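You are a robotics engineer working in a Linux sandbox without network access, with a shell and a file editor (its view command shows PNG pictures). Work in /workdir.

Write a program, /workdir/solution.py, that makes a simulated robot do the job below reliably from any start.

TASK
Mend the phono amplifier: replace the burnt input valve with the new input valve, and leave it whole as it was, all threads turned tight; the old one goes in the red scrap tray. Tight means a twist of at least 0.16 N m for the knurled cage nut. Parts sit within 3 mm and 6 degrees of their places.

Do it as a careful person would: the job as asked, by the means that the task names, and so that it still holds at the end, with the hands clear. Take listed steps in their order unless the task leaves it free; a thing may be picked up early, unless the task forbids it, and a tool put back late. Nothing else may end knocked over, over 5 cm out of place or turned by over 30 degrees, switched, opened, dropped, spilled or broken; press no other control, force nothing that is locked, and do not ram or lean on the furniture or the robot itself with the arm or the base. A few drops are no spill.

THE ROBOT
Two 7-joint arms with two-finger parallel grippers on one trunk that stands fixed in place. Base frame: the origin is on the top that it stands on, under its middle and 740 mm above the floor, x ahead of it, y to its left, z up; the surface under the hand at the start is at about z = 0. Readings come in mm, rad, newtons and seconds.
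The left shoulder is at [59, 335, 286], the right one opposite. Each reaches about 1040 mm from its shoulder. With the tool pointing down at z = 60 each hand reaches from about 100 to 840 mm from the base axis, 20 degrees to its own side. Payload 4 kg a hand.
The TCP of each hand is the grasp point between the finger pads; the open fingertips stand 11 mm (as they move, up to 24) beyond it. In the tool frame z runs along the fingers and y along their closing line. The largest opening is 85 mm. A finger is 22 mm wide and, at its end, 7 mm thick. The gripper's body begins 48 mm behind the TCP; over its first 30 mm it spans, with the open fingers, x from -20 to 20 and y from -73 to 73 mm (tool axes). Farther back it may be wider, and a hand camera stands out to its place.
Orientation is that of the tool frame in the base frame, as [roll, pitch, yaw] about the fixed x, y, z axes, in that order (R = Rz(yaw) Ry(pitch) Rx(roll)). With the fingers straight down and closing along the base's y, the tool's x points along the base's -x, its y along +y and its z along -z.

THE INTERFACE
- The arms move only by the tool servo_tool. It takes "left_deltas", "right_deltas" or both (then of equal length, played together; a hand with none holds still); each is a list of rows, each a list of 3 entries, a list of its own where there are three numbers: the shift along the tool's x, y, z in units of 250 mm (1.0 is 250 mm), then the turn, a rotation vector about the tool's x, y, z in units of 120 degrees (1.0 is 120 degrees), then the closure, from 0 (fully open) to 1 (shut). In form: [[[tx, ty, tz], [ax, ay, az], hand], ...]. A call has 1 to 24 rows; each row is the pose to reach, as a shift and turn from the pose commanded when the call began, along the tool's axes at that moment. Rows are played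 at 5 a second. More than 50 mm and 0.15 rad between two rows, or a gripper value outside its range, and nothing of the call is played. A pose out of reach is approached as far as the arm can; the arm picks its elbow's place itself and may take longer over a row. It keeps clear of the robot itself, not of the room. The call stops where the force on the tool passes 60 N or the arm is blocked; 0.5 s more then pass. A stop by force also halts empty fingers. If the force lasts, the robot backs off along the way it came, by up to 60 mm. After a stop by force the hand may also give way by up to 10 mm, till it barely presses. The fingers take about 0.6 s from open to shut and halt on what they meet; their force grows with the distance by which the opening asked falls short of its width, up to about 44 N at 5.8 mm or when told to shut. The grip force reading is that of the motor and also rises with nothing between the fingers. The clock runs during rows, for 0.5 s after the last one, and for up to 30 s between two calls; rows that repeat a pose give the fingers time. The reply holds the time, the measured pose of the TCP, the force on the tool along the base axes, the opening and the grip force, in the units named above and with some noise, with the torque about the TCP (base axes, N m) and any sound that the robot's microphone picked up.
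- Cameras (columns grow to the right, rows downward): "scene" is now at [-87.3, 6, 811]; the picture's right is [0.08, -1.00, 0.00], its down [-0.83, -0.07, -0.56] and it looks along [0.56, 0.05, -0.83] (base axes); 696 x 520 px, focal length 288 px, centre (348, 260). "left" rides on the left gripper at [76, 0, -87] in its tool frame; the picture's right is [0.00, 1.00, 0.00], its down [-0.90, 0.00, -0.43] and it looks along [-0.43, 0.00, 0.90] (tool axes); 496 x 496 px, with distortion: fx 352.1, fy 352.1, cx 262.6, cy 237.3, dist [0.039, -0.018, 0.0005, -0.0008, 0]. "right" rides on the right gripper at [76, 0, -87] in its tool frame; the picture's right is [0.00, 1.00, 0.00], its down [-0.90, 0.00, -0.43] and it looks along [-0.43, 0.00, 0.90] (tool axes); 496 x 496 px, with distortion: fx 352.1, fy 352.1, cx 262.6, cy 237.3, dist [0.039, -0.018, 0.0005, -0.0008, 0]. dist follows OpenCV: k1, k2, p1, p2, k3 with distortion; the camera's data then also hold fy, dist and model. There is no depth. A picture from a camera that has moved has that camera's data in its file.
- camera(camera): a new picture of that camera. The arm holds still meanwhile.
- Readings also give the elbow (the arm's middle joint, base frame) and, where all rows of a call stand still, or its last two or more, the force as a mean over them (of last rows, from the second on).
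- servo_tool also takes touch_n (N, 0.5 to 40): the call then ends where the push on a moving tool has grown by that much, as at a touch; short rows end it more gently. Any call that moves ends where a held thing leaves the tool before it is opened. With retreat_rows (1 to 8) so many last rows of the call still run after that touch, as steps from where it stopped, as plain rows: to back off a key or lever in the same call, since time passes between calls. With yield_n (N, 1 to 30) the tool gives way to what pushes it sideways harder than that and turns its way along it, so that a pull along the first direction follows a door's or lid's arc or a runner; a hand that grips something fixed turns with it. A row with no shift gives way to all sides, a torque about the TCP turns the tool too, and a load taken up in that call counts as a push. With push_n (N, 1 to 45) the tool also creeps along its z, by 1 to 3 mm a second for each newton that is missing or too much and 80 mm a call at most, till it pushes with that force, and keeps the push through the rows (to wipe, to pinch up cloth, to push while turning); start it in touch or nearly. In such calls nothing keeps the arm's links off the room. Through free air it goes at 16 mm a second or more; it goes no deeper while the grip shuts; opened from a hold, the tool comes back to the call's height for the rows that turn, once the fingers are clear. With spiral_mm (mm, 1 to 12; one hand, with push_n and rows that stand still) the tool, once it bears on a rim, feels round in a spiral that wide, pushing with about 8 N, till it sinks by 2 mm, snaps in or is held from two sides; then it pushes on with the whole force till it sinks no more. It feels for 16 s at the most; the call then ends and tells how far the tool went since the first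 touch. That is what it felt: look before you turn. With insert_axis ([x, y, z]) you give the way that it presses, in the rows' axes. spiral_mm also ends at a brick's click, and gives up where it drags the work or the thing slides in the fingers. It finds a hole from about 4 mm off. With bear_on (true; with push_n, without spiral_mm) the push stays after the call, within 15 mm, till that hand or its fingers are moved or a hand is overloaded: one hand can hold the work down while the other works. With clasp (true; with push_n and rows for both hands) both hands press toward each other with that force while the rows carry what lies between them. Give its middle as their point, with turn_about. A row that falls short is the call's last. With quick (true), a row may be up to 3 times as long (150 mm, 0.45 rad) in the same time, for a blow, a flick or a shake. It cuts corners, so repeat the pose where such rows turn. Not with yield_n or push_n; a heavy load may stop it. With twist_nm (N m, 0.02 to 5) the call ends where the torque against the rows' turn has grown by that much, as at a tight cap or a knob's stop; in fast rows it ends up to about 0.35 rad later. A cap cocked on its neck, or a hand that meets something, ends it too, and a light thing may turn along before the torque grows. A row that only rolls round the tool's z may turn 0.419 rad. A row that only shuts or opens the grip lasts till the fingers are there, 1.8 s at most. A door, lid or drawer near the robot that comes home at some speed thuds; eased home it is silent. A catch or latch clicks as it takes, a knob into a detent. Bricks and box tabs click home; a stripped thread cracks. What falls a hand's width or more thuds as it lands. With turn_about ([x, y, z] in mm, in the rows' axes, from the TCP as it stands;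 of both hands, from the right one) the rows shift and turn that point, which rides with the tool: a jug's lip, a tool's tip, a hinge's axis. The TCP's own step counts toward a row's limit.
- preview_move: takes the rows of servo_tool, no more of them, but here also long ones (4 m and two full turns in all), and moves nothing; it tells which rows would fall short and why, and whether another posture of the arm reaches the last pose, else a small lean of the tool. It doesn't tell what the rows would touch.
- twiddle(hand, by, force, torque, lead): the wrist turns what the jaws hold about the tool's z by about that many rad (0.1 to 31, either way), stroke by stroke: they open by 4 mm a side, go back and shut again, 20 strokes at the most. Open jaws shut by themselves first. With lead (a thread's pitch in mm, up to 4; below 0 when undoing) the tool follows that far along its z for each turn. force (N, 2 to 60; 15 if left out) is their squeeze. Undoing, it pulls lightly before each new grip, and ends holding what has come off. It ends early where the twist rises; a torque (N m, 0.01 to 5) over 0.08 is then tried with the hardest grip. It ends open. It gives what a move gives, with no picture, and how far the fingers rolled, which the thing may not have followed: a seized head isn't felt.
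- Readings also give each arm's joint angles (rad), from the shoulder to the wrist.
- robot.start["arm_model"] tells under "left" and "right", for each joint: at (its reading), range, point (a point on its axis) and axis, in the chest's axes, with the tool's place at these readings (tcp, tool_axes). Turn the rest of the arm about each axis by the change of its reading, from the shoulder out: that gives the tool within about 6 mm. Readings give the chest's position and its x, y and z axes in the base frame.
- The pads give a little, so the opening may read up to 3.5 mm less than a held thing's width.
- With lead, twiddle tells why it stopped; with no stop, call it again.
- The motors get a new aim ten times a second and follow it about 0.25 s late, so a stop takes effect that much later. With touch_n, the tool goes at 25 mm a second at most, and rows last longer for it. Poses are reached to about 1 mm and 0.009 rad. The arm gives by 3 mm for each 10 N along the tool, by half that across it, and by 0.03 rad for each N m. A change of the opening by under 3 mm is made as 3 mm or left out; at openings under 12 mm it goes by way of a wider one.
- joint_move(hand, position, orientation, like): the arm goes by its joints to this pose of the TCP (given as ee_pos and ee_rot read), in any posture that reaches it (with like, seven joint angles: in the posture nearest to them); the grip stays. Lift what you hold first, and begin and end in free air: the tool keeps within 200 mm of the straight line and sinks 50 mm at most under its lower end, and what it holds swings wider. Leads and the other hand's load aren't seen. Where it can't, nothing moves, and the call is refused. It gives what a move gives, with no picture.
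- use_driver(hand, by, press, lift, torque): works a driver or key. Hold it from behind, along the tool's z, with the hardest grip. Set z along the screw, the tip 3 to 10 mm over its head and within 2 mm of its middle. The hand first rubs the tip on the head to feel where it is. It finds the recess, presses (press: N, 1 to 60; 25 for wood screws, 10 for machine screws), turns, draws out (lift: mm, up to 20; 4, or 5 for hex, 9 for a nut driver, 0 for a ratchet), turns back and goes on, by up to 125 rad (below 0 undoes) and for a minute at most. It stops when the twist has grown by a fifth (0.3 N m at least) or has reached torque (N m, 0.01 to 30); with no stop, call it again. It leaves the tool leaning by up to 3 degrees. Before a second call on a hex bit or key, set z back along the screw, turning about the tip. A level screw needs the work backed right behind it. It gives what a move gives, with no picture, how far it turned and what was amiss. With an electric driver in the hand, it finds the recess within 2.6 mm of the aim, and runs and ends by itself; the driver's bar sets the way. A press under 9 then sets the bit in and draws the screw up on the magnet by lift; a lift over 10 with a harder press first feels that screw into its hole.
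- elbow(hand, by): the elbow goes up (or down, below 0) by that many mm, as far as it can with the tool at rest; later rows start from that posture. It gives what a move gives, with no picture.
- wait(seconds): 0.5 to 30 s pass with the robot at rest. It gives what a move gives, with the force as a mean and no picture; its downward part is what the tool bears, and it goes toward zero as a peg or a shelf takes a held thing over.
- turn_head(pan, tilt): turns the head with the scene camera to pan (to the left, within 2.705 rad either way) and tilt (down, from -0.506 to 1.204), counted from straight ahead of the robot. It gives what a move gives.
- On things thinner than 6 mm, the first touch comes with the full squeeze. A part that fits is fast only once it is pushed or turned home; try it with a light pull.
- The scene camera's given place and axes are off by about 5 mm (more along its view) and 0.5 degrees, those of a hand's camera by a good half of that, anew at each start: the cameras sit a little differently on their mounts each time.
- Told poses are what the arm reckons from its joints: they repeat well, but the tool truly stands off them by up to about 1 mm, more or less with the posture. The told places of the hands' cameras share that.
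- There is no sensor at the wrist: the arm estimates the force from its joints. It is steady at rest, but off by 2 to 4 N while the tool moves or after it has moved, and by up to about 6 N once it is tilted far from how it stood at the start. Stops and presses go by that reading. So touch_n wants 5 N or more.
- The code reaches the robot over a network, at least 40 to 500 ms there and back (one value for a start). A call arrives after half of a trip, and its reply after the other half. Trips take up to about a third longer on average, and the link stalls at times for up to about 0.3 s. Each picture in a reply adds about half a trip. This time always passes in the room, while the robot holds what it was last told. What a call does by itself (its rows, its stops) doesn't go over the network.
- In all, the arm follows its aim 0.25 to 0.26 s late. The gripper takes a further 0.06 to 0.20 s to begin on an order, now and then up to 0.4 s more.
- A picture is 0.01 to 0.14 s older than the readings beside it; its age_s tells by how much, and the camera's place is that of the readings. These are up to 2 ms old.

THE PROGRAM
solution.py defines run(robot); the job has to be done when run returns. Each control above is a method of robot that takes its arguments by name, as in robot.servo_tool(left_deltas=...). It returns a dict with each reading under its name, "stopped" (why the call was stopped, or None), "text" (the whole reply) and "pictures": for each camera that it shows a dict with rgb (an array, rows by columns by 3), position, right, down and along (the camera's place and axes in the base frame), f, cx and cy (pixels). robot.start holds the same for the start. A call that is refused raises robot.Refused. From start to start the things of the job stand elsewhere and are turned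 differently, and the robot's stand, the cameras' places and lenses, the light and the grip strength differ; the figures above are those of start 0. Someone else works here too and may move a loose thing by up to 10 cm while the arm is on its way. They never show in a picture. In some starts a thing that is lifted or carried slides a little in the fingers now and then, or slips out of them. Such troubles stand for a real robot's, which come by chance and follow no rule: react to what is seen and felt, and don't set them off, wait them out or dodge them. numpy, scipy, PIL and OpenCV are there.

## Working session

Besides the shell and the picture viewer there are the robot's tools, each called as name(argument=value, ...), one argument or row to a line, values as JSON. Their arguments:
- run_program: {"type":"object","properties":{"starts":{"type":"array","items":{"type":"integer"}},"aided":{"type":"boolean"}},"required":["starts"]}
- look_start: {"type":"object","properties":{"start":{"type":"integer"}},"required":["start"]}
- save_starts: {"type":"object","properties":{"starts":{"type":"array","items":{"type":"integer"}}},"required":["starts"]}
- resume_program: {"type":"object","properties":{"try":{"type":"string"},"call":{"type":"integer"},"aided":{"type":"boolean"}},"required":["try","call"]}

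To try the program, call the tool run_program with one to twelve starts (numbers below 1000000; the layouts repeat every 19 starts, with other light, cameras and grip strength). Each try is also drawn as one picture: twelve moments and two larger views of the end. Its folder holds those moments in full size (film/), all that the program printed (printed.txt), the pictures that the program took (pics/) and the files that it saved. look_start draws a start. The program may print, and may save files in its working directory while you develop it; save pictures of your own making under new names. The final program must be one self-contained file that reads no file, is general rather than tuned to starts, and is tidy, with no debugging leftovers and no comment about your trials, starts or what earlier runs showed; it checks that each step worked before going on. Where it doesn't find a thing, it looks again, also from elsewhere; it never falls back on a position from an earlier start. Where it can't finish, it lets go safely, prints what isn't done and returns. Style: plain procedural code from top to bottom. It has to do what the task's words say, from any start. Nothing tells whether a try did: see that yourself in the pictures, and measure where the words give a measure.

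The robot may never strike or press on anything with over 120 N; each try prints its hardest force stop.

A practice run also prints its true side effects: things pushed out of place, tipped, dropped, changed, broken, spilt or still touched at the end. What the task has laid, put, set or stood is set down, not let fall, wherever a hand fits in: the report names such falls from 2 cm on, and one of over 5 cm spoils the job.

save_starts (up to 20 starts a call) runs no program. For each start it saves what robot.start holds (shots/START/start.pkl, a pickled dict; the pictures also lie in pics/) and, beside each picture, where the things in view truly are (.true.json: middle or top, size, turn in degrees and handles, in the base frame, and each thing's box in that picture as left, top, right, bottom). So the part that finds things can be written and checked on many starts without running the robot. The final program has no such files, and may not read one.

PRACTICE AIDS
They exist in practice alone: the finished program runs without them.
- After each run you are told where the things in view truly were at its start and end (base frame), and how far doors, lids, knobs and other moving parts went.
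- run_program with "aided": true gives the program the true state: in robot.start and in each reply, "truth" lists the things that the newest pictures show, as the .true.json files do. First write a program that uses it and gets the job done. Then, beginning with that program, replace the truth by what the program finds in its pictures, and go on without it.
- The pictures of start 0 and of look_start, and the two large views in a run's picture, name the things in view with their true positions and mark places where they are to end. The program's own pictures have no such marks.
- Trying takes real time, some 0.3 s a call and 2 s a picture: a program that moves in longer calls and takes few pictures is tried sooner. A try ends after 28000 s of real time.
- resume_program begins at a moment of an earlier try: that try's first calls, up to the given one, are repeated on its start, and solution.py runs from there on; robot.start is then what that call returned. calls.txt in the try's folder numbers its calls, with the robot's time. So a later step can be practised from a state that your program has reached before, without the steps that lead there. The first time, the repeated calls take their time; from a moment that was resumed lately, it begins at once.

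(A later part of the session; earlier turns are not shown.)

```bash
cd /workdir/dev; wc -l p*.py; cat p1_motion.py
```

```text
  218 p1_motion.py
  261 p2_vision.py
  139 p3_models.py
  551 p4_world.py
  389 p5_job.py
   20 pic.py
   50 plan.py
 1628 total
import cv2
import numpy as np
from scipy import ndimage
from scipy.spatial.transform import Rotation

HANDS = ("left", "right")
SHOULDER = {"left": np.array([59.0, 335.0, 286.0]), "right": np.array([59.0, -335.0, 286.0])}
UPPER_ARM, FOREARM, WRIST_TO_TCP = 421.0, 314.0, 309.0
FULL_WIDTH = 85.3
FLIP = np.diag([-1.0, 1.0, -1.0, 1.0])
EYE = np.eye(4)
state = {}


class Trouble(Exception):
    """A step went wrong in a way that a fresh look and another attempt may mend."""


def frame(x=0.0, y=0.0, z=0.0, yaw=0.0, pitch=0.0, roll=0.0):
    (cy, cp, cr), (sy, sp, sr) = np.cos([yaw, pitch, roll]), np.sin([yaw, pitch, roll])
    return np.array([[cy * cp, cy * sp * sr - sy * cr, cy * sp * cr + sy * sr, x],
                     [sy * cp, sy * sp * sr + cy * cr, sy * sp * cr - cy * sr, y],
                     [-sp, cp * sr, cp * cr, z],
                     [0.0, 0.0, 0.0, 1.0]])


def unframe(T):
    return np.array([*T[:3, 3], np.arctan2(T[1, 0], T[0, 0]), -np.arcsin(np.clip(T[2, 0], -1, 1)),
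                     np.arctan2(T[2, 1], T[2, 2])])


def pose_at(place):
    """The tool pose for a place: x, y, z, the heading, and the lean from straight down about the base's x and y."""
    T = frame(*place[:4]) @ FLIP
    T[:3, :3] = cv2.Rodrigues(np.array([place[4], place[5], 0.0]))[0] @ T[:3, :3]
    return T


def place_of(T):
    lean = np.array([T[1, 2], -T[0, 2]]) / np.sinc(np.arccos(np.clip(-T[2, 2], -1, 1)) / np.pi)
    level = cv2.Rodrigues(np.array([*-lean, 0.0]))[0] @ T[:3, :3]
    return np.array([*T[:3, 3], np.arctan2(-level[1, 0], -level[0, 0]), *lean])


def apply(T, points):
    return np.asarray(points, float) @ T[:3, :3].T + T[:3, 3]


def inverse(T):
    return np.linalg.inv(T)


def raised(T, height):
    return frame(z=height) @ T


def at_height(T, z):
    return raised(T, z - T[2, 3])


def wrap(angle):
    return (angle + np.pi) % (2 * np.pi) - np.pi


def gap(A, B):
    """Distance and angle between two poses."""
    cosine = (np.trace(A[:3, :3].T @ B[:3, :3]) - 1) / 2
    return np.linalg.norm(A[:3, 3] - B[:3, 3]), np.arccos(np.clip(cosine, -1, 1))


def call(control, **arguments):
    reply = getattr(state["robot"], control)(**arguments)
    note_readings(reply)
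    return reply


def note_readings(reply):
    state["reading"].update(reply)
    state["snapped"] |= "heard: snap" in reply.get("text", "")
    for hand in HANDS:
        if f"{hand}_ee_pos" in reply:
            roll, pitch, yaw = reply[f"{hand}_ee_rot"]
            state["tool"][hand] = frame(*reply[f"{hand}_ee_pos"], yaw, pitch, roll)


def reading(hand, name):
    return state["reading"][f"{hand}_{name}"]


def tool(hand):
    return state["tool"][hand]


def wrist_reach(hand, T):
    return T[:3, 3] - WRIST_TO_TCP * T[:3, 2] - SHOULDER[hand]


def bearing_of(hand, T):
    reach = wrist_reach(hand, T)
    return np.arctan2(reach[1], reach[0])


def posture(hand, T):
    """With the elbow on top: the shoulder-to-wrist distance, the wrist's bend down and aside, and the tool's roll."""
    along, reach, bearing = T[:3, 2], wrist_reach(hand, T), bearing_of(hand, T)
    span = np.linalg.norm(reach)
    bend = np.arccos(np.clip((span ** 2 + FOREARM ** 2 - UPPER_ARM ** 2) / (2 * span * FOREARM), -1, 1))
    slope = np.arcsin(reach[2] / span) - bend
    fore = np.array([np.cos(slope) * np.cos(bearing), np.cos(slope) * np.sin(bearing), np.sin(slope)])
    hinge = np.array([-np.sin(bearing), np.cos(bearing), 0.0])
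    pivot = np.cross(fore, along)
    twist = np.arctan2(np.cross(hinge, pivot) @ fore, hinge @ pivot)
    down, aside = np.arccos(np.clip(fore @ along, -1, 1)) * np.array([np.cos(twist), np.sin(twist)])
    roll = np.arctan2(pivot @ T[:3, 0], -pivot @ T[:3, 1]) - twist + np.arctan2(aside, max(down, 0.25))
    return span, down, aside, wrap(roll)


def elbow_rise(hand, T):
    """The upper arm's angle over the level, with the elbow on top."""
    reach = wrist_reach(hand, T)
    span = np.linalg.norm(reach)
    return np.arcsin(reach[2] / span) + np.arccos(
        np.clip((span ** 2 + UPPER_ARM ** 2 - FOREARM ** 2) / (2 * span * UPPER_ARM), -1, 1))


def ease(hand, T):
    """How far a pose is from the arm's limits and from the bench: below 0 out of reach, 1 comfortable."""
    span, down, aside, roll = posture(hand, T)
    shoulder, reach = SHOULDER[hand][:2], wrist_reach(hand, T)[:2]
    off_trunk = np.linalg.norm(shoulder + reach * np.clip(-shoulder @ reach / (reach @ reach), 0, 1))
    return min(1.0, (span - 265) / 60, (724 - span) / 70, (1.95 - np.hypot(down, aside)) / 0.3, (down + 0.9) / 0.3,
               (0.4 + max(down, 0) - abs(aside)) / 0.3, (2.6 - abs(roll)) / 0.8, (off_trunk - 130) / 60,
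               (elbow_rise(hand, T) * np.cos(roll / 2) - 0.28) / 0.25)


def within_reach(hand, T, height):
    """The height nearest to the given one that the tool reaches straight over or under this pose."""
    reach = wrist_reach(hand, T)
    limits = T[2, 3] - reach[2] + np.sqrt(np.maximum(np.array([275.0, 718.0]) ** 2 - reach[:2] @ reach[:2], 0))
    return float(np.clip(height, *limits))


def wrist_roll(hand):
    """The last joint's angle, counted anticlockwise from above for a tool that points down."""
    model = state["robot"].start["arm_model"][hand]
    return -np.sign(np.dot(model["axis"][6], model["tool_axes"][2])) * reading(hand, "joint angles")[6]


def tip_reach(width):
    """How far the fingertips stand beyond the TCP at an opening."""
    return float(np.interp(width, [0, 20, 30, 40, 54, 60, 85], [24.3, 24.2, 23.5, 22.4, 20.2, 18.9, 11.0]))


def play(hand, steps, widths=None, **options):
    """Plays poses given in the tool's present frame, with the opening asked for each."""
    widths = widths or [state["asked"][hand]] * len(steps)
    rows = [[(D[:3, 3] / 250).tolist(), (Rotation.from_matrix(D[:3, :3]).as_rotvec() / np.radians(120)).tolist(),
             float(np.clip(1 - width / FULL_WIDTH, 0, 1))] for D, width in zip(steps, widths)]
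    state["asked"][hand] = widths[-1]
    return call("servo_tool", **{f"{hand}_deltas": rows}, **options)


def set_jaws(hand, width):
    play(hand, [EYE], [width])
    return reading(hand, "width")


def between(a, b, stride):
    """Evenly spaced places from a to b that are short enough for rows."""
    count = int(max(np.linalg.norm((b - a)[:3]) / stride, (abs(b[3] - a[3]) + np.linalg.norm((b - a)[4:])) / 0.13)) + 1
    return [a + (b - a) * (i + 1) / count for i in range(count)]


def ends_of(hand, goal):
    """The tool's place and the goal's, with the turn taken the way round that the wrist allows."""
    here = tool(hand)
    a, b = place_of(here), place_of(goal)
    expected = posture(hand, goal)[3] - wrist_roll(hand) + wrap(bearing_of(hand, goal) - bearing_of(hand, here))
    if gap(here, goal)[0] < 150 and gap(here, goal)[1] < 0.3:
        expected = 0.0
    b[3] = a[3] + expected + wrap(b[3] - a[3] - expected)
    return a, b


def follow(hand, places, **options):
    """Plays a list of places in as many calls as it takes; the reply is that of the last call."""
    for first in range(0, len(places), 24):
        poses = [pose_at(place) for place in places[first:first + 24]]
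        reply = play(hand, [inverse(tool(hand)) @ pose for pose in poses], **options)
        distance, angle = gap(tool(hand), poses[-1])
        if reply["stopped"] or distance > 8 or angle > 0.02:
            break
    return reply


def move(hand, goal, stride=40.0, **options):
    return follow(hand, between(*ends_of(hand, goal), stride), **options)


def shift(hand, vector, stride=40.0, **options):
    return move(hand, frame(*vector) @ tool(hand), stride, **options)


def swing(hand, goal):
    """Goes to a nearby pose in free air by the joints, which brings the elbow back on top."""
    if ease(hand, goal) < -0.3:
        return move(hand, goal)
    side, place = 1 if hand == "left" else -1, unframe(goal)
    span, down, _, roll = posture(hand, goal)
    bend = np.arccos(np.clip((span ** 2 - UPPER_ARM ** 2 - FOREARM ** 2) / (2 * UPPER_ARM * FOREARM), -1, 1))
    angles = np.array([-side * bearing_of(hand, goal), np.pi / 2 - elbow_rise(hand, goal), 0, bend, 0, down, -side * roll])
    try:
        return call("joint_move", hand=hand, position=place[:3].tolist(), orientation=place[:2:-1].tolist(),
                    like=angles.tolist())
    except state["robot"].Refused:
        return move(hand, goal)
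```

```bash
cd /workdir/dev; cat p2_vision.py p3_models.py
```

```text
def box(T, x, y, z):
    """A block with these ranges along the axes of T: its middle's pose and its half sizes."""
    ranges = np.array([x, y, z], float)
    return T @ frame(*ranges.mean(axis=1)), np.abs(ranges[:, 1] - ranges[:, 0]) / 2


def placed(T, boxes):
    return [(T @ pose, half) for pose, half in boxes]


def gripper_boxes(width):
    """The gripper's shape in the tool frame: its body and the two jointed fingers."""
    tip = tip_reach(width)
    crank = np.arccos((width / 2 - 5.0) / 57.1) - 0.983
    elbow = np.array([30.6 + 31.8 * np.cos(crank), -83 + 31.8 * np.sin(crank)])
    knuckle = np.array([width / 2 + 25.6, tip - 51])
    boxes = [box(EYE, (-20, 20), (-40, 40), (-80, -48)), box(EYE, (-38, 38), (-45, 45), (-160, -78))]
    for side in (EYE, frame(yaw=np.pi)):
        boxes.append(box(side, (-11, 11), (width / 2, width / 2 + 7), (tip - 38, tip)))
        for a, b, thick, wide in (((width / 2 + 4, tip - 8), (width / 2 + 10, tip - 40), 4, 8),
                                  ((width / 2 + 8, tip - 38), knuckle, 8, 14), (knuckle, elbow, 7, 14),
                                  ((width / 2 + 8, tip - 42), (12.7, -77), 8, 20), (elbow, (30, -83), 8, 14)):
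            dy, dz = np.subtract(b, a)
            link = side @ frame(0, *a, roll=np.arctan2(dz, dy))
            boxes.append(box(link, (-wide, wide), (-thick, np.hypot(dy, dz) + thick), (-thick, thick)))
    return boxes


def skin(boxes):
    """Points along all the edges of some boxes."""
    points = []
    for pose, half in boxes:
        ticks = [np.linspace(-1, 1, int(h / max(4.0, half.min() / 2)) + 2) for h in half]
        grid = np.array(np.meshgrid(*ticks)).reshape(3, -1).T
        points.append(apply(pose, grid[(np.abs(grid) == 1).sum(axis=1) >= 2] * half))
    return np.vstack(points)


def clearance(points, boxes):
    """The least distance from the points to the boxes; below 0 inside one."""
    poses, halves = np.array([b[0] for b in boxes]), np.array([b[1] for b in boxes])
    outside = np.abs((points - poses[:, None, :3, 3]) @ poses[:, :3, :3]) - halves[:, None]
    return float((np.linalg.norm(np.maximum(outside, 0), axis=2) + np.minimum(outside.max(axis=2), 0)).min())


def hidden(points, eye, boxes, margin=0.0):
    """Which points lie behind or inside one of the boxes, seen from the eye."""
    covered = np.zeros(len(points), bool)
    for pose, half in boxes:
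        start = apply(inverse(pose), eye)
        rays = apply(inverse(pose), points) - start + 1e-9
        near, far = (-half - margin - start) / rays, (half + margin - start) / rays
        enter, leave = np.minimum(near, far).max(axis=1), np.maximum(near, far).min(axis=1)
        covered |= (enter < leave) & (enter < 1) & (leave > 0)
    return covered


def make_view(camera, picture, width):
    told = np.eye(4)
    told[:3, :3] = Rotation.from_matrix(np.column_stack([picture[k] for k in ("right", "down", "along")])).as_matrix()
    told[:3, 3] = picture["position"]
    rgb = cv2.GaussianBlur(picture["rgb"].astype(np.float32) / 255, (0, 0), 0.7)
    red, green, blue = cv2.split(np.log(rgb + 0.03))
    return {"camera": camera, "told": told, "lab": cv2.cvtColor(rgb, cv2.COLOR_RGB2Lab),
            "tint": cv2.merge([red - blue, red - green, green]),
            "focus": np.array([picture["f"], picture.get("fy", picture["f"])]),
            "centre": np.array([picture["cx"], picture["cy"]]), "dist": picture.get("dist", np.zeros(5)), "load": [],
            "fingers": placed(told @ inverse(CAMERA_MOUNT), gripper_boxes(width)) if camera in HANDS else []}


def camera_pose(view):
    return view["told"] @ state["mount"][view["camera"]]


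def to_pixels(view, points):
    """Pixel places of points given in the camera's frame; far outside for those out of its field."""
    x, y = (points[:, :2] / np.maximum(points[:, 2:], 1e-3)).T
    r2 = np.minimum(x * x + y * y, 2.5)
    k1, k2, p1, p2, k3 = view["dist"]
    radial = 1 + r2 * (k1 + r2 * (k2 + r2 * k3))
    bent = np.column_stack([x * radial + 2 * p1 * x * y + p2 * (r2 + 2 * x * x),
                            y * radial + p1 * (r2 + 2 * y * y) + 2 * p2 * x * y])
    return np.clip(bent * view["focus"] + view["centre"], -3000, 3000)


def visible(view, points, boxes=(), lift=0.0):
    """Which points the picture shows; lift raises them toward the eye, off the faces that they lie on."""
    pose = camera_pose(view)
    eye, pixels = pose[:3, 3], to_pixels(view, apply(inverse(pose), points))
    seen = np.all((pixels > 3) & (pixels < np.array(view["lab"].shape[1::-1]) - 4), axis=1)
    sight = eye - points[seen]
    lifted = points[seen] + lift * sight / np.linalg.norm(sight, axis=1, keepdims=True)
    seen[seen] = ~(hidden(points[seen], eye, view["fingers"], 0.5) | hidden(lifted, eye, [*boxes, *view["load"]], 1.5))
    return seen


def sample(image, pixels):
    return cv2.remap(image, pixels.astype(np.float32), None, cv2.INTER_LINEAR, borderMode=cv2.BORDER_REPLICATE)


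def flatten(view, T, half, cell, boxes=()):
    """The picture's tint redrawn on the xy plane of T (columns along x, rows along y), and which cells it shows."""
    x, y = np.meshgrid(*[np.arange(-round(h / cell), round(h / cell) + 1) * cell for h in half])
    points = apply(T, np.column_stack([x.ravel(), y.ravel(), np.zeros(x.size)]))
    pixels = to_pixels(view, apply(inverse(camera_pose(view)), points))
    return sample(view["tint"], pixels.reshape(*x.shape, 2)), visible(view, points, boxes).reshape(x.shape)


def segment(a, b, spacing=3.0):
    """Edge samples, each a point and the edge's direction."""
    a, b = np.array(a, float), np.array(b, float)
    length = np.linalg.norm(b - a)
    count = max(2, int(length / spacing))
    return np.hstack([a + np.outer((np.arange(count) + 0.5) / count, b - a), np.tile((b - a) / length, (count, 1))])


def rectangle(x, y, z, spacing=3.0):
    corners = [(x[0], y[0], z), (x[1], y[0], z), (x[1], y[1], z), (x[0], y[1], z)]
    return np.vstack([segment(corners[i - 1], corners[i], spacing) for i in range(4)])


def circle(x, y, z, radius, spacing=2.0):
    count = max(12, int(2 * np.pi * radius / spacing))
    angle = np.arange(count) * 2 * np.pi / count
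    c, s, zero = np.cos(angle), np.sin(angle), np.zeros(count)
    return np.column_stack([x + radius * c, y + radius * s, z + zero, -s, c, zero])


def rounded(edges, eye, fillet):
    """The part of a top face's rounded border that stands out against what lies behind it."""
    outward, up = np.cross(edges[:, 3:], [0, 0, 1]), np.array([0, 0, 1])
    sight = np.column_stack([((eye - edges[:, :3]) * outward).sum(axis=1), eye[2] - edges[:, 2]])
    sight /= np.linalg.norm(sight, axis=1, keepdims=True)
    points = edges[:, :3] + fillet * ((sight[:, 1:] - 1) * outward - (sight[:, :1] + 1) * up)
    return np.hstack([points, edges[:, 3:]])[sight[:, 0] < -0.02]


def flanks(x, y, z, radius, eye, spacing=2.0):
    """The two outline edges of an upright cylinder."""
    toward, distance = np.arctan2(eye[1] - y, eye[0] - x), np.hypot(eye[0] - x, eye[1] - y)
    if distance < 1.3 * radius:
        return np.zeros((0, 6))
    angles = toward + np.array([-1, 1]) * np.arccos(radius / distance)
    return np.vstack([segment((x + radius * np.cos(a), y + radius * np.sin(a), z[0]),
                              (x + radius * np.cos(a), y + radius * np.sin(a), z[1]), spacing) for a in angles])


def near_half(z, radius, eye):
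    """The side of a ring round the z axis that faces the eye."""
    ring = circle(0, 0, z, radius, 1.5)
    return ring[ring[:, :2] @ eye[:2] > radius ** 2]


def dome(z, radius, eye):
    """The outline of a half ball that stands on the height z."""
    x, y, height = eye - [0, 0, z]
    distance = np.linalg.norm([x, y, height])
    facing = frame(0, 0, z, np.arctan2(y, x), np.arccos(height / distance))
    ring = circle(0, 0, radius ** 2 / distance, radius * np.sqrt(max(1 - (radius / distance) ** 2, 0)), 1.5)
    ring = np.hstack([apply(facing, ring[:, :3]), ring[:, 3:] @ facing[:3, :3].T])
    return ring[ring[:, 2] > z]


def edge_offsets(view, pixels, normals, reach):
    """How far along its normal each sample finds the clearest edge nearby, and how clear that is."""
    steps = np.arange(-reach - 1.5, reach + 1.6, 0.5)
    line = pixels[:, None] + steps[:, None] * normals[:, None]
    along = (normals[:, ::-1] * [1, -1])[:, None]
    profile = sum(sample(view["lab"], line + k * along) for k in (-1, 0, 1)) / 3
    slope = np.linalg.norm((profile[:, 2:] - profile[:, :-2]) * [1, 1.5, 1.5], axis=2)
    before, here, after = slope[:, :-2], slope[:, 1:-1], slope[:, 2:]
    merit = np.sqrt(here) * ((here >= before) & (here > after)) * np.exp(-0.5 * (steps[2:-2] / reach) ** 2)
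    index = np.arange(len(pixels)), merit.argmax(axis=1)
    shift = 0.25 * (before - after)[index] / np.minimum((before - 2 * here + after)[index], -1e-6)
    strength = here[index] * (merit[index] > 0)
    return steps[2:-2][index[1]] + np.clip(shift, -0.25, 0.25), strength ** 2 / (strength ** 2 + 2.0 ** 2)


def fit(items, spread, reaches=(6, 4, 3, 2, 1.5, 1.5)):
    """Finds the parameters that lay model edges on the pictures' edges.

    Each item is (view, edges, function from the parameters to the model's pose in the camera's frame).
    Returns the parameters and the share of the samples that found their edge."""
    values, spread = np.zeros(len(spread)), np.array(spread, float)
    items = [item for item in items if len(item[1])]
    if not items:
        return values, 0.0
    for reach in reaches:
        rows, offsets, weights = [], [], []
        for view, edges, pose_of in items:
            pixels = to_pixels(view, apply(pose_of(values), edges[:, :3]))
            tangents = to_pixels(view, apply(pose_of(values), edges[:, :3] + 0.1 * edges[:, 3:])) - pixels
            normals = tangents[:, ::-1] * [1, -1] / (np.linalg.norm(tangents, axis=1, keepdims=True) + 1e-9)
            offset, weight = edge_offsets(view, pixels, normals, reach)
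            rows.append(np.column_stack([
                ((to_pixels(view, apply(pose_of(values + step), edges[:, :3])) - pixels) * normals).sum(axis=1) * 1000
                for step in np.diag(spread / 1000)]))
            offsets.append(offset)
            weights.append(weight)
        slopes, offset, weight = np.vstack(rows), np.concatenate(offsets), np.concatenate(weights)
        step = np.zeros(len(spread))
        for _ in range(4):
            trust = weight / (1 + ((offset - slopes @ step) / (0.3 * reach)) ** 2)
            step = np.linalg.solve((slopes.T * trust) @ slopes + np.eye(len(spread)),
                                   (slopes.T * trust) @ offset - values / spread)
        values = values + step * spread
    return values, float(np.mean(weight * (np.abs(offset - slopes @ step) < 1.0)))


def shade(view, tint, colour):
    """How much of a colour each cell shows, from 0 to 1, judged against the board's own tint."""
    warm, red, _ = np.moveaxis(tint - state["board tint"][view["camera"]], -1, 0)
    grey = np.clip(-warm / 0.24, 0, 1)
    green = np.clip((-red - 0.12) / 0.1, 0, 1)
    return {"warm": np.clip(warm, -0.4, 0.4), "red": np.clip((red - 0.3) / 0.3, 0, 1), "green": green,
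            "grey": grey * (1 - green)}[colour]


def stencil(patches, yaw, cell):
    """A kernel that adds up the weighted means of patches (weight, x range, y range) turned by yaw."""
    radius = int(max(np.hypot(np.abs(x).max(), np.abs(y).max()) for _, x, y in patches) / cell) + 2
    gx, gy = np.meshgrid(*[np.arange(-radius, radius + 1, dtype=np.float32) * cell] * 2)
    u, v = gx * np.cos(yaw) + gy * np.sin(yaw), gy * np.cos(yaw) - gx * np.sin(yaw)
    kernel = np.zeros(gx.shape, np.float32)
    for weight, x, y in patches:
        inside = np.clip(np.minimum(u - x[0], x[1] - u) / cell + 0.5, 0, 1) * np.clip(
            np.minimum(v - y[0], y[1] - v) / cell + 0.5, 0, 1)
        kernel += weight * inside / inside.sum()
    return kernel


def border(weight, x, y, gap_width, band):
    """Four patches round a rectangle."""
    a, b = gap_width, gap_width + band
    return [(weight / 4, (x[0] - b, x[0] - a), y), (weight / 4, (x[1] + a, x[1] + b), y),
            (weight / 4, x, (y[0] - b, y[0] - a)), (weight / 4, x, (y[1] + a, y[1] + b))]


def mirrored(patches):
    """Shares each patch's weight with its mirror image across the x axis."""
    return [(weight / 2, x, sorted(side * np.array(y))) for weight, x, y in patches for side in (-1, 1)]


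def search(views, layers, region, half, cell, yaws, boxes=(), count=1):
    """The best places (score, pose) for a pattern of layers (height, colour, patches) in a level region."""
    maps = []
    for height, colour, _ in layers:
        total, seen = 0.0, 0.0
        for view in views:
            tint, shown = flatten(view, at_height(region, height), half, cell, boxes)
            total, seen = total + shade(view, tint, colour) * shown, seen + shown
        maps.append((total / np.maximum(seen, 1)).astype(np.float32))
    scores = np.array([sum(cv2.filter2D(image, -1, stencil(layer[2], yaw, cell), borderType=cv2.BORDER_CONSTANT)
                           for image, layer in zip(maps, layers)) for yaw in yaws])
    best, turn = scores.max(axis=0), scores.argmax(axis=0)
    peaks = np.argwhere(best == ndimage.maximum_filter(best, int(40 / cell)))
    peaks = peaks[np.argsort(-best[tuple(peaks.T)])[:count]]
    return [(float(best[i, j]), region @ frame((j - best.shape[1] // 2) * cell, (i - best.shape[0] // 2) * cell,
                                               yaw=yaws[turn[i, j]])) for i, j in peaks]


CAMERA_MOUNT = frame(76.4, 0.0, -87.0, np.pi / 2, 0.0, -0.4444)
BOARD_TOP, BOARD_HALF, TRAY_FLOOR, CHASSIS_TOP = 11.0, (360.0, 160.0), 15.0, 52.0
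PITCH, THREAD, STROKE = 0.8, 38.8, 3.8

# A part's frame lies in the middle of its top face; the amplifier's lies under its middle valve, at z = 0.
SEATS = {"first nut": frame(-88, 0, 140.4), "second nut": frame(88, 0, 140.4), "cage": frame(0, 0, 128.0),
         "bar": frame(0, 0, 125.6), "shield": frame(-50, 0, 116.8), "burnt valve": frame(-50, 0, 107.0),
         "new valve": frame(-50, 0, 107.0)}
HEIGHT = {"nut": 12.2, "cage": 69.0, "bar": 12.6, "shield": 64.0, "valve": 52.0}
WIDTH = {"nut": 23.2, "cage": 54.0, "bar": 26.0, "shield": 29.7, "valve": 20.5}
GRIP_HEIGHT = {"nut": 14.0, "cage": 7.0, "bar": 13.0, "shield": -3.0, "valve": -3.0}
ROUND, SLENDER = ("nut", "shield", "valve"), ("shield", "valve")
# Heights over the seat: those from which a part and its seat are looked at, and the greatest at which it may bear.
APPROACH = {"nut": (40, 16), "cage": (90, 20), "bar": (45, 20), "shield": (70,), "valve": (55,)}
FIRST_TOUCH = {"nut": 7.5, "cage": 0.7, "bar": 0.7, "shield": 3.5, "valve": 10.0}

SHAPES = {
    "nut": [box(EYE, (-12, 12), (-12, 12), (-12, 0))],
    "cage": [box(EYE, (-100, 100), (-27, 27), (-3, 0)), box(EYE, (-80, 80), (-27, 27), (-69, 0))],
    "bar": [box(EYE, (-98, 98), (-11, 11), (-4, 0)), box(EYE, (-30, 30), (-13, 13), (-12.6, 0))],
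    "shield": [box(EYE, (-15, 15), (-15, 15), (-64, 0))],
    "valve": [box(EYE, (-10, 10), (-10, 10), (-52, 0))],
    "block": [box(EYE, (-16, 16), (-16, 16), (11, 20))],
    "tray": [box(EYE, (-65, 65), (-45, 45), (11, 15))]
    + [box(EYE, (-65, 65), (41 * s, 45 * s), (11, 39)) for s in (-1, 1)]
    + [box(EYE, (61 * s, 65 * s), (-45, 45), (11, 39)) for s in (-1, 1)],
    "amp": [box(EYE, (-105, 105), (-47, 103), (11, 52)), box(EYE, (55, 88), (-60, -47), (20, 44)),
            box(EYE, (-11, 61), (-11, 11), (52, 118))]
    + [box(frame(70 * s, 76), (-22, 22), (-22, 22), (52, 93)) for s in (-1, 1)]
    + [box(frame(88 * s), (-6, 6), (-6, 6), (52, 122)) for s in (-1, 1)]
    + [box(frame(88 * s), (-2.5, 2.5), (-2.5, 2.5), (122, 137)) for s in (-1, 1)],
}
# In the board's frame: the ground, sunk by a fingertip's leeway, and the room that is left to the things around it.
SURROUNDINGS = [box(EYE, (-360, 360), (-160, 160), (-40, 3)), box(EYE, (-900, 900), (-900, 900), (-40, -8)),
                box(frame(0, 170, roll=-0.3), (-900, 900), (0, 120), (0, 290)),
                box(EYE, (-900, 900), (255, 900), (0, 275))] + [
    box(frame(yaw=turn) @ frame(385, pitch=0.6), (0, 200), (-170, 170), (0, 160)) for turn in (0, np.pi)]
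TRUNK = [box(EYE, (-60, 60), (-60, 60), (0, 900))] + [
    box(frame(*SHOULDER[hand]), (-90, 90), (-90, 90), (-286, 60)) for hand in HANDS]
CAMERA_AND_WRIST = [box(EYE, (38, 102), (-28, 28), (-130, -72)), box(EYE, (30, 88), (-48, 48), (-168, -138)),
                    box(EYE, (-56, -36), (-20, 20), (-104, -63)), box(EYE, (-58, 58), (-58, 58), (-370, -160))]

# Patterns to search for: layers of (height, colour, patches), each patch a weight with its x and y ranges.
PATTERNS = {
    "board": [(BOARD_TOP, "warm", border(1, (-360, 360), (-160, 160), 0, 14)
               + border(-1, (-346, 346), (-146, 146), 0, 14))],
    "tray": [(34, "red", [(1, (-65, 65), (-45, 45))] + border(-1, (-65, 65), (-45, 45), 3, 12))],
    "block": [(18, "grey", border(1, (-9, 9), (-9, 9), 0, 6) + border(-0.7, (-16, 16), (-16, 16), 2, 4)
               + [(-0.3, (-4, 4), (-4, 4))])],
    "amp": [(52, "green", [(1, (-105, 105), (-47, 103))] + border(-1, (-105, 105), (-47, 103), 2, 15)),
            (92, "grey", [(0.25, (-86, -54), (60, 92)), (0.25, (54, 86), (60, 92)), (-0.5, (-35, 35), (60, 92))])],
}
LYING_VALVE = mirrored([(0.7, (-11, 11), (-5, 5)), (0.45, (-24, -15), (-4, 4)), (0.15, (17, 25), (-4, 4)),
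                        (-0.35, (-33, -27), (-7, 7)), (-0.25, (12.5, 15), (-8, 8)), (-0.15, (-15, -12.5), (-8, 8)),
                        (-0.55, (-24, 26), (10, 15))])


def kind_of(name):
    return name.split()[-1]


def outline(name, eye):
    """The edges by which a thing is measured, in its own frame, as an eye in that frame sees them."""
    kind = kind_of(name)
    if kind == "amp":
        edges = [rounded(rectangle((-104.5, 104.5), (-46.4, 102.6), 51.7), eye, 0.0)]
        edges += [rounded(circle(x, 75.8, 92.6, 21.55), eye, 2.0) for x in (-69.8, 69.8)]
    elif kind == "socket":
        edges = [circle(-50, 0, 61.5, radius, 1.0) for radius in (6.6, 11.8)]
    elif kind == "board":
        edges = [rectangle((-360, 360), (-160, 160), BOARD_TOP, 8.0)]
    elif kind == "tray":
        edges = [rounded(rectangle((-64.5, 64.5), (-44.5, 44.5), 38.5), eye, 0.0)]
    elif kind == "cage":
        edges = [rectangle((-100, 100), (-27, 27), 0)] + [circle(x, 0, 0, 7.9) for x in (-50, 0, 50)]
    elif kind == "bar":
        edges = [segment((32 * s, y, 0), (98 * s, y, 0)) for s in (-1, 1) for y in (-11, 11)]
        edges += [segment((x, -11, 0), (x, 11, 0), 2.0) for x in (-97.9, 97.9)]
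        edges += [circle(x, 0, 0, 6.3) for x in (-50, 0, 50)]
    elif kind == "nut":
        edges = [circle(0, 0, 0, 11.9, 1.5), circle(0, 0, 0, 2.6, 1.0)]
    elif kind == "shield":
        edges = [circle(0, 0, 0, 14.3, 1.2), circle(0, 0, 0, 6.8, 1.2), flanks(0, 0, (-62, -4), 14.8, eye, 6.0),
                 near_half(-64, 14.8, eye)]
    elif name == "burnt valve":
        edges = [dome(-10.2, 10.55, eye), circle(0, 0, 0, 1.7, 0.9), near_half(-15, 10.4, eye),
                 near_half(-43.5, 10.1, eye), flanks(0, 0, (-43, -16), 10.2, eye, 4.0)]
    else:
        edges = [dome(-10.25, 10.2, eye), near_half(-14.8, 9.15, eye), flanks(0, 0, (-44, -12), 10.2, eye, 4.0)]
        if eye[2] > 0.6 * np.hypot(*eye[:2]):
            edges += [circle(0, 0, -3.7, 6.45, 1.5), near_half(-44.8, 10.15, eye)]
        else:
            edges += [near_half(-38.2, 9.15, eye)]
    return np.vstack(edges)


def top_pattern(kind, ground):
    """The pattern of a part that stands on that ground."""
    x, y, _ = SHAPES[kind][0][1]
    inset, sunk = (0.3 * x, 0.5 * x * (kind == "valve")) if kind in ROUND else (1.0, 0.0)
    return [(ground + HEIGHT[kind] - sunk, "red" if kind == "bar" else "grey",
             [(1, (inset - x, x - inset), (inset - y, y - inset))] + border(-1, (-x, x), (-y, y), 2, 6))]


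def lying_pattern(name, ground):
    """The pattern of a round part that lies on that ground."""
    x, y = HEIGHT[kind_of(name)] / 2, WIDTH[kind_of(name)] / 2
    rod = [(1, (3 - x, x - 3), (2 - y, y - 2))] + border(-1, (-x, x), (-y, y), 2, 5)
    if ground == TRAY_FLOOR:
        return [(ground + y, "red", [(-weight, *ranges) for weight, *ranges in rod])]
    return [(ground + y, "grey", LYING_VALVE if name == "new valve" else rod)]


def upright(kind):
    """A part's frame when it stands, in a level frame on the ground under its middle."""
    return frame(z=HEIGHT[kind])


def laid(kind):
    """A round part's frame when it lies with its foot toward x, in a level frame on the ground under its middle."""
    return frame(-HEIGHT[kind] / 2, 0, WIDTH[kind] / 2, pitch=-np.pi / 2)


def is_lying(pose):
    return pose[2, 2] < 0.5


def top_grips(kind):
    """Tool poses, in the part's frame, that take an upright part from above."""
    headings = np.arange(24) * np.pi / 12 if kind in ROUND else (0, np.pi)
    return [frame(z=GRIP_HEIGHT[kind], yaw=heading) @ FLIP for heading in headings]


def side_grip(kind, heading, lean):
    """The tool pose, in the part's frame, that takes a lying part by its middle."""
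    tips = frame(-9 * np.sin(lean) * np.cos(heading), 0, 2.0 + 11 * abs(np.sin(lean)), heading, lean)
    return inverse(laid(kind)) @ tips @ frame(z=tip_reach(WIDTH[kind])) @ FLIP
```

```bash
cd /workdir/dev; sed -n 1,300p p4_world.py
```

```text
HOVER = 55.0
MAP_CELL = 2.0
CLEAR = 0.5


def bodies(without=()):
    """The boxes of everything known to be on the bench."""
    return [shape for name, pose in state["poses"].items() if name not in without
            for shape in placed(pose, SHAPES[kind_of(name)])]


def obstacles(without=()):
    return bodies(without) + state["surroundings"] + TRUNK


def hand_points(width):
    width = round(width)
    if width not in state["skins"]:
        state["skins"][width] = skin(gripper_boxes(width) + CAMERA_AND_WRIST)
    return state["skins"][width]


def load_boxes(hand):
    """The boxes of the part that a hand holds, in its tool frame."""
    held = state["held"]
    return placed(inverse(held["grip"]), SHAPES[kind_of(held["name"])]) if held and hand == state["hand"] else []


def best_option(options, room_of):
    """Of (merit, option) pairs, the option with the most merit plus room; room counts from 0 up to 1."""
    top, chosen = -np.inf, None
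    for merit, option in sorted(options, key=lambda pair: -pair[0]):
        if merit + 1 <= top:
            break
        room = room_of(option)
        if room >= 0 and merit + min(room, 1) > top:
            top, chosen = merit + min(room, 1), option
    return chosen


def clear_way(hand, a, b):
    """The lowest row of places from over a to over b that keeps the hand and its load clear of everything."""
    points, boxes = hand_points(max(reading(hand, "width"), state["asked"][hand])), obstacles()
    if load_boxes(hand):
        points = np.vstack([points, skin(load_boxes(hand))])
    direct, ways = [a] + between(a, b, 30), []
    for height in [0, *np.arange(max(a[2], b[2]), 440, 20)]:
        way = [np.array([*p[:2], max(p[2], within_reach(hand, pose_at(p), height)), *p[3:]]) for p in direct]
        ways.append((min(clearance(apply(pose_at(p), points), boxes) for p in way), way))
        if ways[-1][0] > 30:
            break
    enough = min(30 if len(direct) > 4 else 15, max(room for room, _ in ways) - 2)
    return next(way for room, way in ways if room > enough)


def travel(hand, goal):
    """Goes to a pose: up, across in short swings of the joints, and down."""
    if abs(reading(hand, "joint angles")[2]) > 0.8:
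        high = at_height(tool(hand), within_reach(hand, tool(hand), max(tool(hand)[2, 3], 330)))
        move(hand, high, 30)
        swing(hand, high)
    a, b = ends_of(hand, goal)
    way = clear_way(hand, a, b)
    count = int(max(np.linalg.norm((b - a)[:3]) / 150, abs(b[3] - a[3]) / 1.6, np.linalg.norm((b - a)[4:]) / 0.5)) + 1
    legs = [(move, pose_at(way[0]))] * int(way[0][2] > a[2] + 1)
    legs += [(swing if len(way) > 4 else move, pose_at(way[round(i * (len(way) - 1) / count)])) for i in range(1, count + 1)]
    for go, pose in legs + [(move, goal)]:
        stopped = go(hand, pose)["stopped"]
        if load_boxes(hand):
            check_grip()
        distance, angle = gap(tool(hand), pose)
        if stopped or max(distance / 6, angle / 0.05) > (1 if pose is goal else 4):
            raise Trouble(f"the {hand} hand didn't get where it was sent ({stopped})")


def rest_pose(hand):
    side = 1 if hand == "left" else -1
    return frame(290, 590 * side, 400, np.pi + 0.84 * side) @ FLIP


def retire(hand):
    if gap(tool(hand), rest_pose(hand))[0] > 30:
        travel(hand, rest_pose(hand))


def take_over(hand):
    """Makes a hand the working one and gets the other out of its way."""
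    retire(HANDS[1 - HANDS.index(hand)])
    state["hand"] = hand


def look(camera):
    picture = call("camera", camera=camera)["pictures"][camera]
    if camera == "scene":
        return make_view(camera, picture, 0)
    view = make_view(camera, picture, reading(camera, "width"))
    state["tool"][camera] = view["told"] @ inverse(CAMERA_MOUNT)
    return {**view, "load": placed(tool(camera), load_boxes(camera))}


def viewpoint(hand, target, distance, roll=0.0):
    """A reachable pose that shows a place from about that distance, near a wrist angle; None if there is none."""
    home = bearing_of(hand, frame(*target) @ FLIP) + np.pi
    options = []
    for lean in np.arange(0, 0.8, 0.1):
        for turn in (0, -0.4, 0.4, -0.8, 0.8):
            pose = frame(*target, home, lean) @ frame(yaw=roll + turn) @ frame(76 - 0.27 * distance, 0, distance - 87)
            if ease(hand, pose @ FLIP) > 0.1:
                options.append((min(ease(hand, pose @ FLIP), 0.4) - lean - abs(turn) / 2, pose @ FLIP))
    boxes = obstacles()
    return best_option(options, lambda pose: (clearance(apply(pose, hand_points(85)), boxes) - 15) / 15)


def look_from(hand, target, distance, roll=0.0):
    """A list with one view of the target, or an empty one if the hand can't get there."""
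    pose = viewpoint(hand, target, distance, roll)
    if pose is None:
        return []
    take_over(hand)
    if not state["held"]:
        state["asked"][hand] = FULL_WIDTH
    travel(hand, pose)
    return [look(hand)]


def edges_seen(view, name, pose, boxes):
    edges = outline(name, apply(inverse(pose), camera_pose(view)[:3, 3]))
    return edges[visible(view, apply(pose, edges[:, :3]), boxes, 6.0)]


def measure(views, name, guess, leeway=4.0, height_leeway=0.3, lean_leeway=1e-6):
    """A thing's pose near a guess, and the share of its edges that were found."""
    kind = kind_of(name)
    boxes = bodies(() if kind in ("amp", "socket") else (name,))
    pivot = frame(*apply(guess, (0, 0, -HEIGHT[kind] if kind in SLENDER else 0)))

    def moved(values):
        return pivot @ frame(*values) @ inverse(pivot) @ guess

    items = [(view, edges_seen(view, name, guess, boxes), lambda p, view=view: inverse(camera_pose(view)) @ moved(p))
             for view in views]
    if sum(len(edges) for _, edges, _ in items) < 25:
        return guess, 0.0
    turn_leeway = 1e-6 if kind in ROUND + ("socket",) and not is_lying(guess) else leeway / 80
    reaches = [r for r in (14, 10, 6, 4) if r <= 2.5 * max(leeway, height_leeway)] + [3, 2, 1.5, 1.5]
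    values, quality = fit(items, (leeway, leeway, height_leeway, turn_leeway, lean_leeway, lean_leeway), reaches)
    return moved(values), quality


def place_amp(pose):
    state["poses"]["amp"] = at_height(pose, 0)
    for name in state["seated"]:
        state["poses"][name] = seat(name)


def seat(name):
    return state["poses"]["amp"] @ SEATS[name]


def track_amp(views, leeway=3.0):
    pose, quality = measure(views, "amp", state["poses"]["amp"], leeway)
    if quality > 0.55:
        place_amp(pose)
    return quality > 0.55


def note_board_tint(views):
    tints = [flatten(view, at_height(state["board"], BOARD_TOP), BOARD_HALF, 5, bodies()) for view in views]
    state["board tint"][views[0]["camera"]] = np.median(np.vstack([tint[shown] for tint, shown in tints]), axis=0)


def place_board(pose):
    """Notes the board, turned so that its y axis points to the robot's side, where tall things may stand."""
    state["board"] = at_height(pose, 0) @ frame(yaw=np.pi * (pose[:2, 1] @ pose[:2, 3] > 0))
    state["surroundings"] = placed(state["board"], SURROUNDINGS)


def find_on_board(views, name, cell, least):
    """Searches the whole board for the amplifier or the tray."""
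    yaws = np.radians(np.arange(0, 360 if name == "amp" else 180, 3))
    score, pose = search(views, PATTERNS[name], state["board"], (420, 240), cell, yaws)[0]
    if score < least:
        raise Trouble(f"the {name} isn't to be seen")
    return pose


def overview(pan, tilt):
    """Finds the board, the tray and the amplifier roughly with the head's camera."""
    for hand in HANDS:
        retire(hand)
    call("turn_head", pan=pan, tilt=tilt)
    view, region = look("scene"), frame(450)
    tint, shown = flatten(view, at_height(region, BOARD_TOP), (300, 300), 5)
    state["board tint"]["scene"] = np.median(tint[shown], axis=0)
    score, board = search([view], PATTERNS["board"], region, (450, 600), 5, np.radians(np.arange(0, 180, 1.5)))[0]
    if score < 0.12:
        raise Trouble("the work board isn't to be seen")
    place_board(board)
    note_board_tint([view])
    state["poses"]["tray"] = find_on_board([view], "tray", 4, 0.4)
    place_amp(find_on_board([view], "amp", 4, 0.4))


def calibrate(hand):
    """Works out how a hand's camera truly sits, from views of the closed amplifier from several sides."""
    centre = apply(state["poses"]["amp"], (0, 15, 110))
    views = look_from(hand, centre, 290)
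    if not views:
        return
    note_board_tint(views)
    place_amp(find_on_board(views, "amp", 3, 0.4))
    for stop in (None, (-60, -1.9), (-75, 0.0), (75, 0.0), (60, 1.9)):
        views += look_from(hand, apply(state["poses"]["amp"], (stop[0], 10, 120)), 200, stop[1]) if stop else []
        for reaches in ((16, 12, 8, 5, 3), (3, 2, 1.5, 1.5)):
            amp, mount, items = state["poses"]["amp"], state["mount"][hand], []
            for view in views:
                for name in ("amp", "cage", "first nut", "second nut"):
                    def pose_of(p, view=view, name=name):
                        play_on_studs = frame(p[9], p[10]) if name == "cage" else EYE
                        return (inverse(view["told"] @ mount @ frame(*p[:6])) @ amp @ frame(p[6], p[7], 0, p[8])
                                @ SEATS.get(name, EYE) @ play_on_studs)
                    items.append((view, edges_seen(view, name, state["poses"][name], bodies()), pose_of))
            values, quality = fit(items, (3, 3, 4, 0.005, 0.005, 0.005, 8, 8, 0.06, 0.5, 0.5), reaches)
            state["mount"][hand] = mount @ frame(*values[:6])
            place_amp(amp @ frame(values[6], values[7], 0, values[8]))
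    if quality < 0.6:
        state["mount"][hand] = EYE
        raise Trouble(f"the {hand} camera's views of the amplifier don't agree")
    if len(views) > 2:
        state["hands"].append(hand)


def hands_by_preference():
    if state["held"]:
        return [state["hand"]]
    return sorted(state["hands"], key=lambda hand: hand != state["hand"])


def view_of(target, distance, roll=0.0):
    for hand in hands_by_preference():
        views = look_from(hand, target, distance, roll)
        if views:
            return views
    return []


def survey(roll=0.0):
    """Looks the whole board over from above and notes what stands where; returns the views."""
    targets = [apply(state["board"], (u, -25, BOARD_TOP)) for u in (-260, -85, 85, 260)]
    if np.linalg.norm(targets[0] - tool(state["hand"])[:3, 3]) > np.linalg.norm(targets[-1] - tool(state["hand"])[:3, 3]):
        targets.reverse()
    views = [view for target in targets for view in view_of(target, 380, roll)]
    if not views:
        raise Trouble("no hand can look at the board")
    if not track_amp(views):
        place_amp(find_on_board(views, "amp", 3, 0.4))
        if not track_amp(views, 8.0):
            raise Trouble("the amplifier's outline isn't clear")
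    score, tray = search(views, PATTERNS["tray"], state["board"], (420, 240), 3, np.radians(np.arange(0, 180, 3)))[0]
    if score > 0.7:
        state["poses"]["tray"] = at_height(measure(views, "tray", tray)[0], 0)
    place_board(measure(views, "board", measure(views, "board", state["board"], 15.0)[0])[0])
    if "bare" not in state:
        blocks = search(views, PATTERNS["block"], state["board"], BOARD_HALF, 1.5, [0.0], bodies(), 8)
        state["poses"].update({f"{i} block": pose for i, (score, pose) in enumerate(blocks) if score > 0.55})
    bare = False
    for view in views:
        tint, shown = flatten(view, at_height(state["board"], BOARD_TOP), BOARD_HALF, MAP_CELL, bodies())
        bare = bare | (shown & (sum(shade(view, tint, colour) for colour in ("grey", "green", "red")) < 0.45))
    state["bare"] = bare
    return views


def note_bare(name):
    """Notes that the board is free where a loose part is being taken from."""
    y, x = np.indices(state["bare"].shape).reshape(2, -1) * MAP_CELL
    cells = apply(state["board"], np.column_stack([x - BOARD_HALF[0], y - BOARD_HALF[1], np.full(x.size, BOARD_TOP)]))
    pose = state["poses"][name]
    state["bare"] |= hidden(cells, raised(pose, 5000)[:3, 3], placed(pose, SHAPES[kind_of(name)]), 15.0).reshape(
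        state["bare"].shape)


def ground_under(point):
    """The height of the surface at a place."""
    for pose, half, height in ((state["poses"]["tray"], (62, 42), TRAY_FLOOR),
                               (state["poses"]["amp"] @ frame(y=28), (105, 75), CHASSIS_TOP),
                               (state["board"], np.add(BOARD_HALF, 4), BOARD_TOP)):
        if np.all(np.abs(apply(inverse(pose), point[:3])[:2]) < half):
            return height
    return 0.0


def grounds_near(point, reach):
    return {ground_under(point[:3] + [dx, dy, 0]) for dx in (-reach, 0, reach) for dy in (-reach, 0, reach)}


def unrolled(view, middle, radius):
    """The picture's tint redrawn on the near side of a cylinder round the x axis of middle, in columns of 0.5 mm."""
    eye = apply(inverse(middle), camera_pose(view)[:3, 3])
    x, angle = np.meshgrid(np.arange(-90, 91) / 2, np.arctan2(eye[1], eye[2]) + np.linspace(-0.9, 0.9, 25))
```

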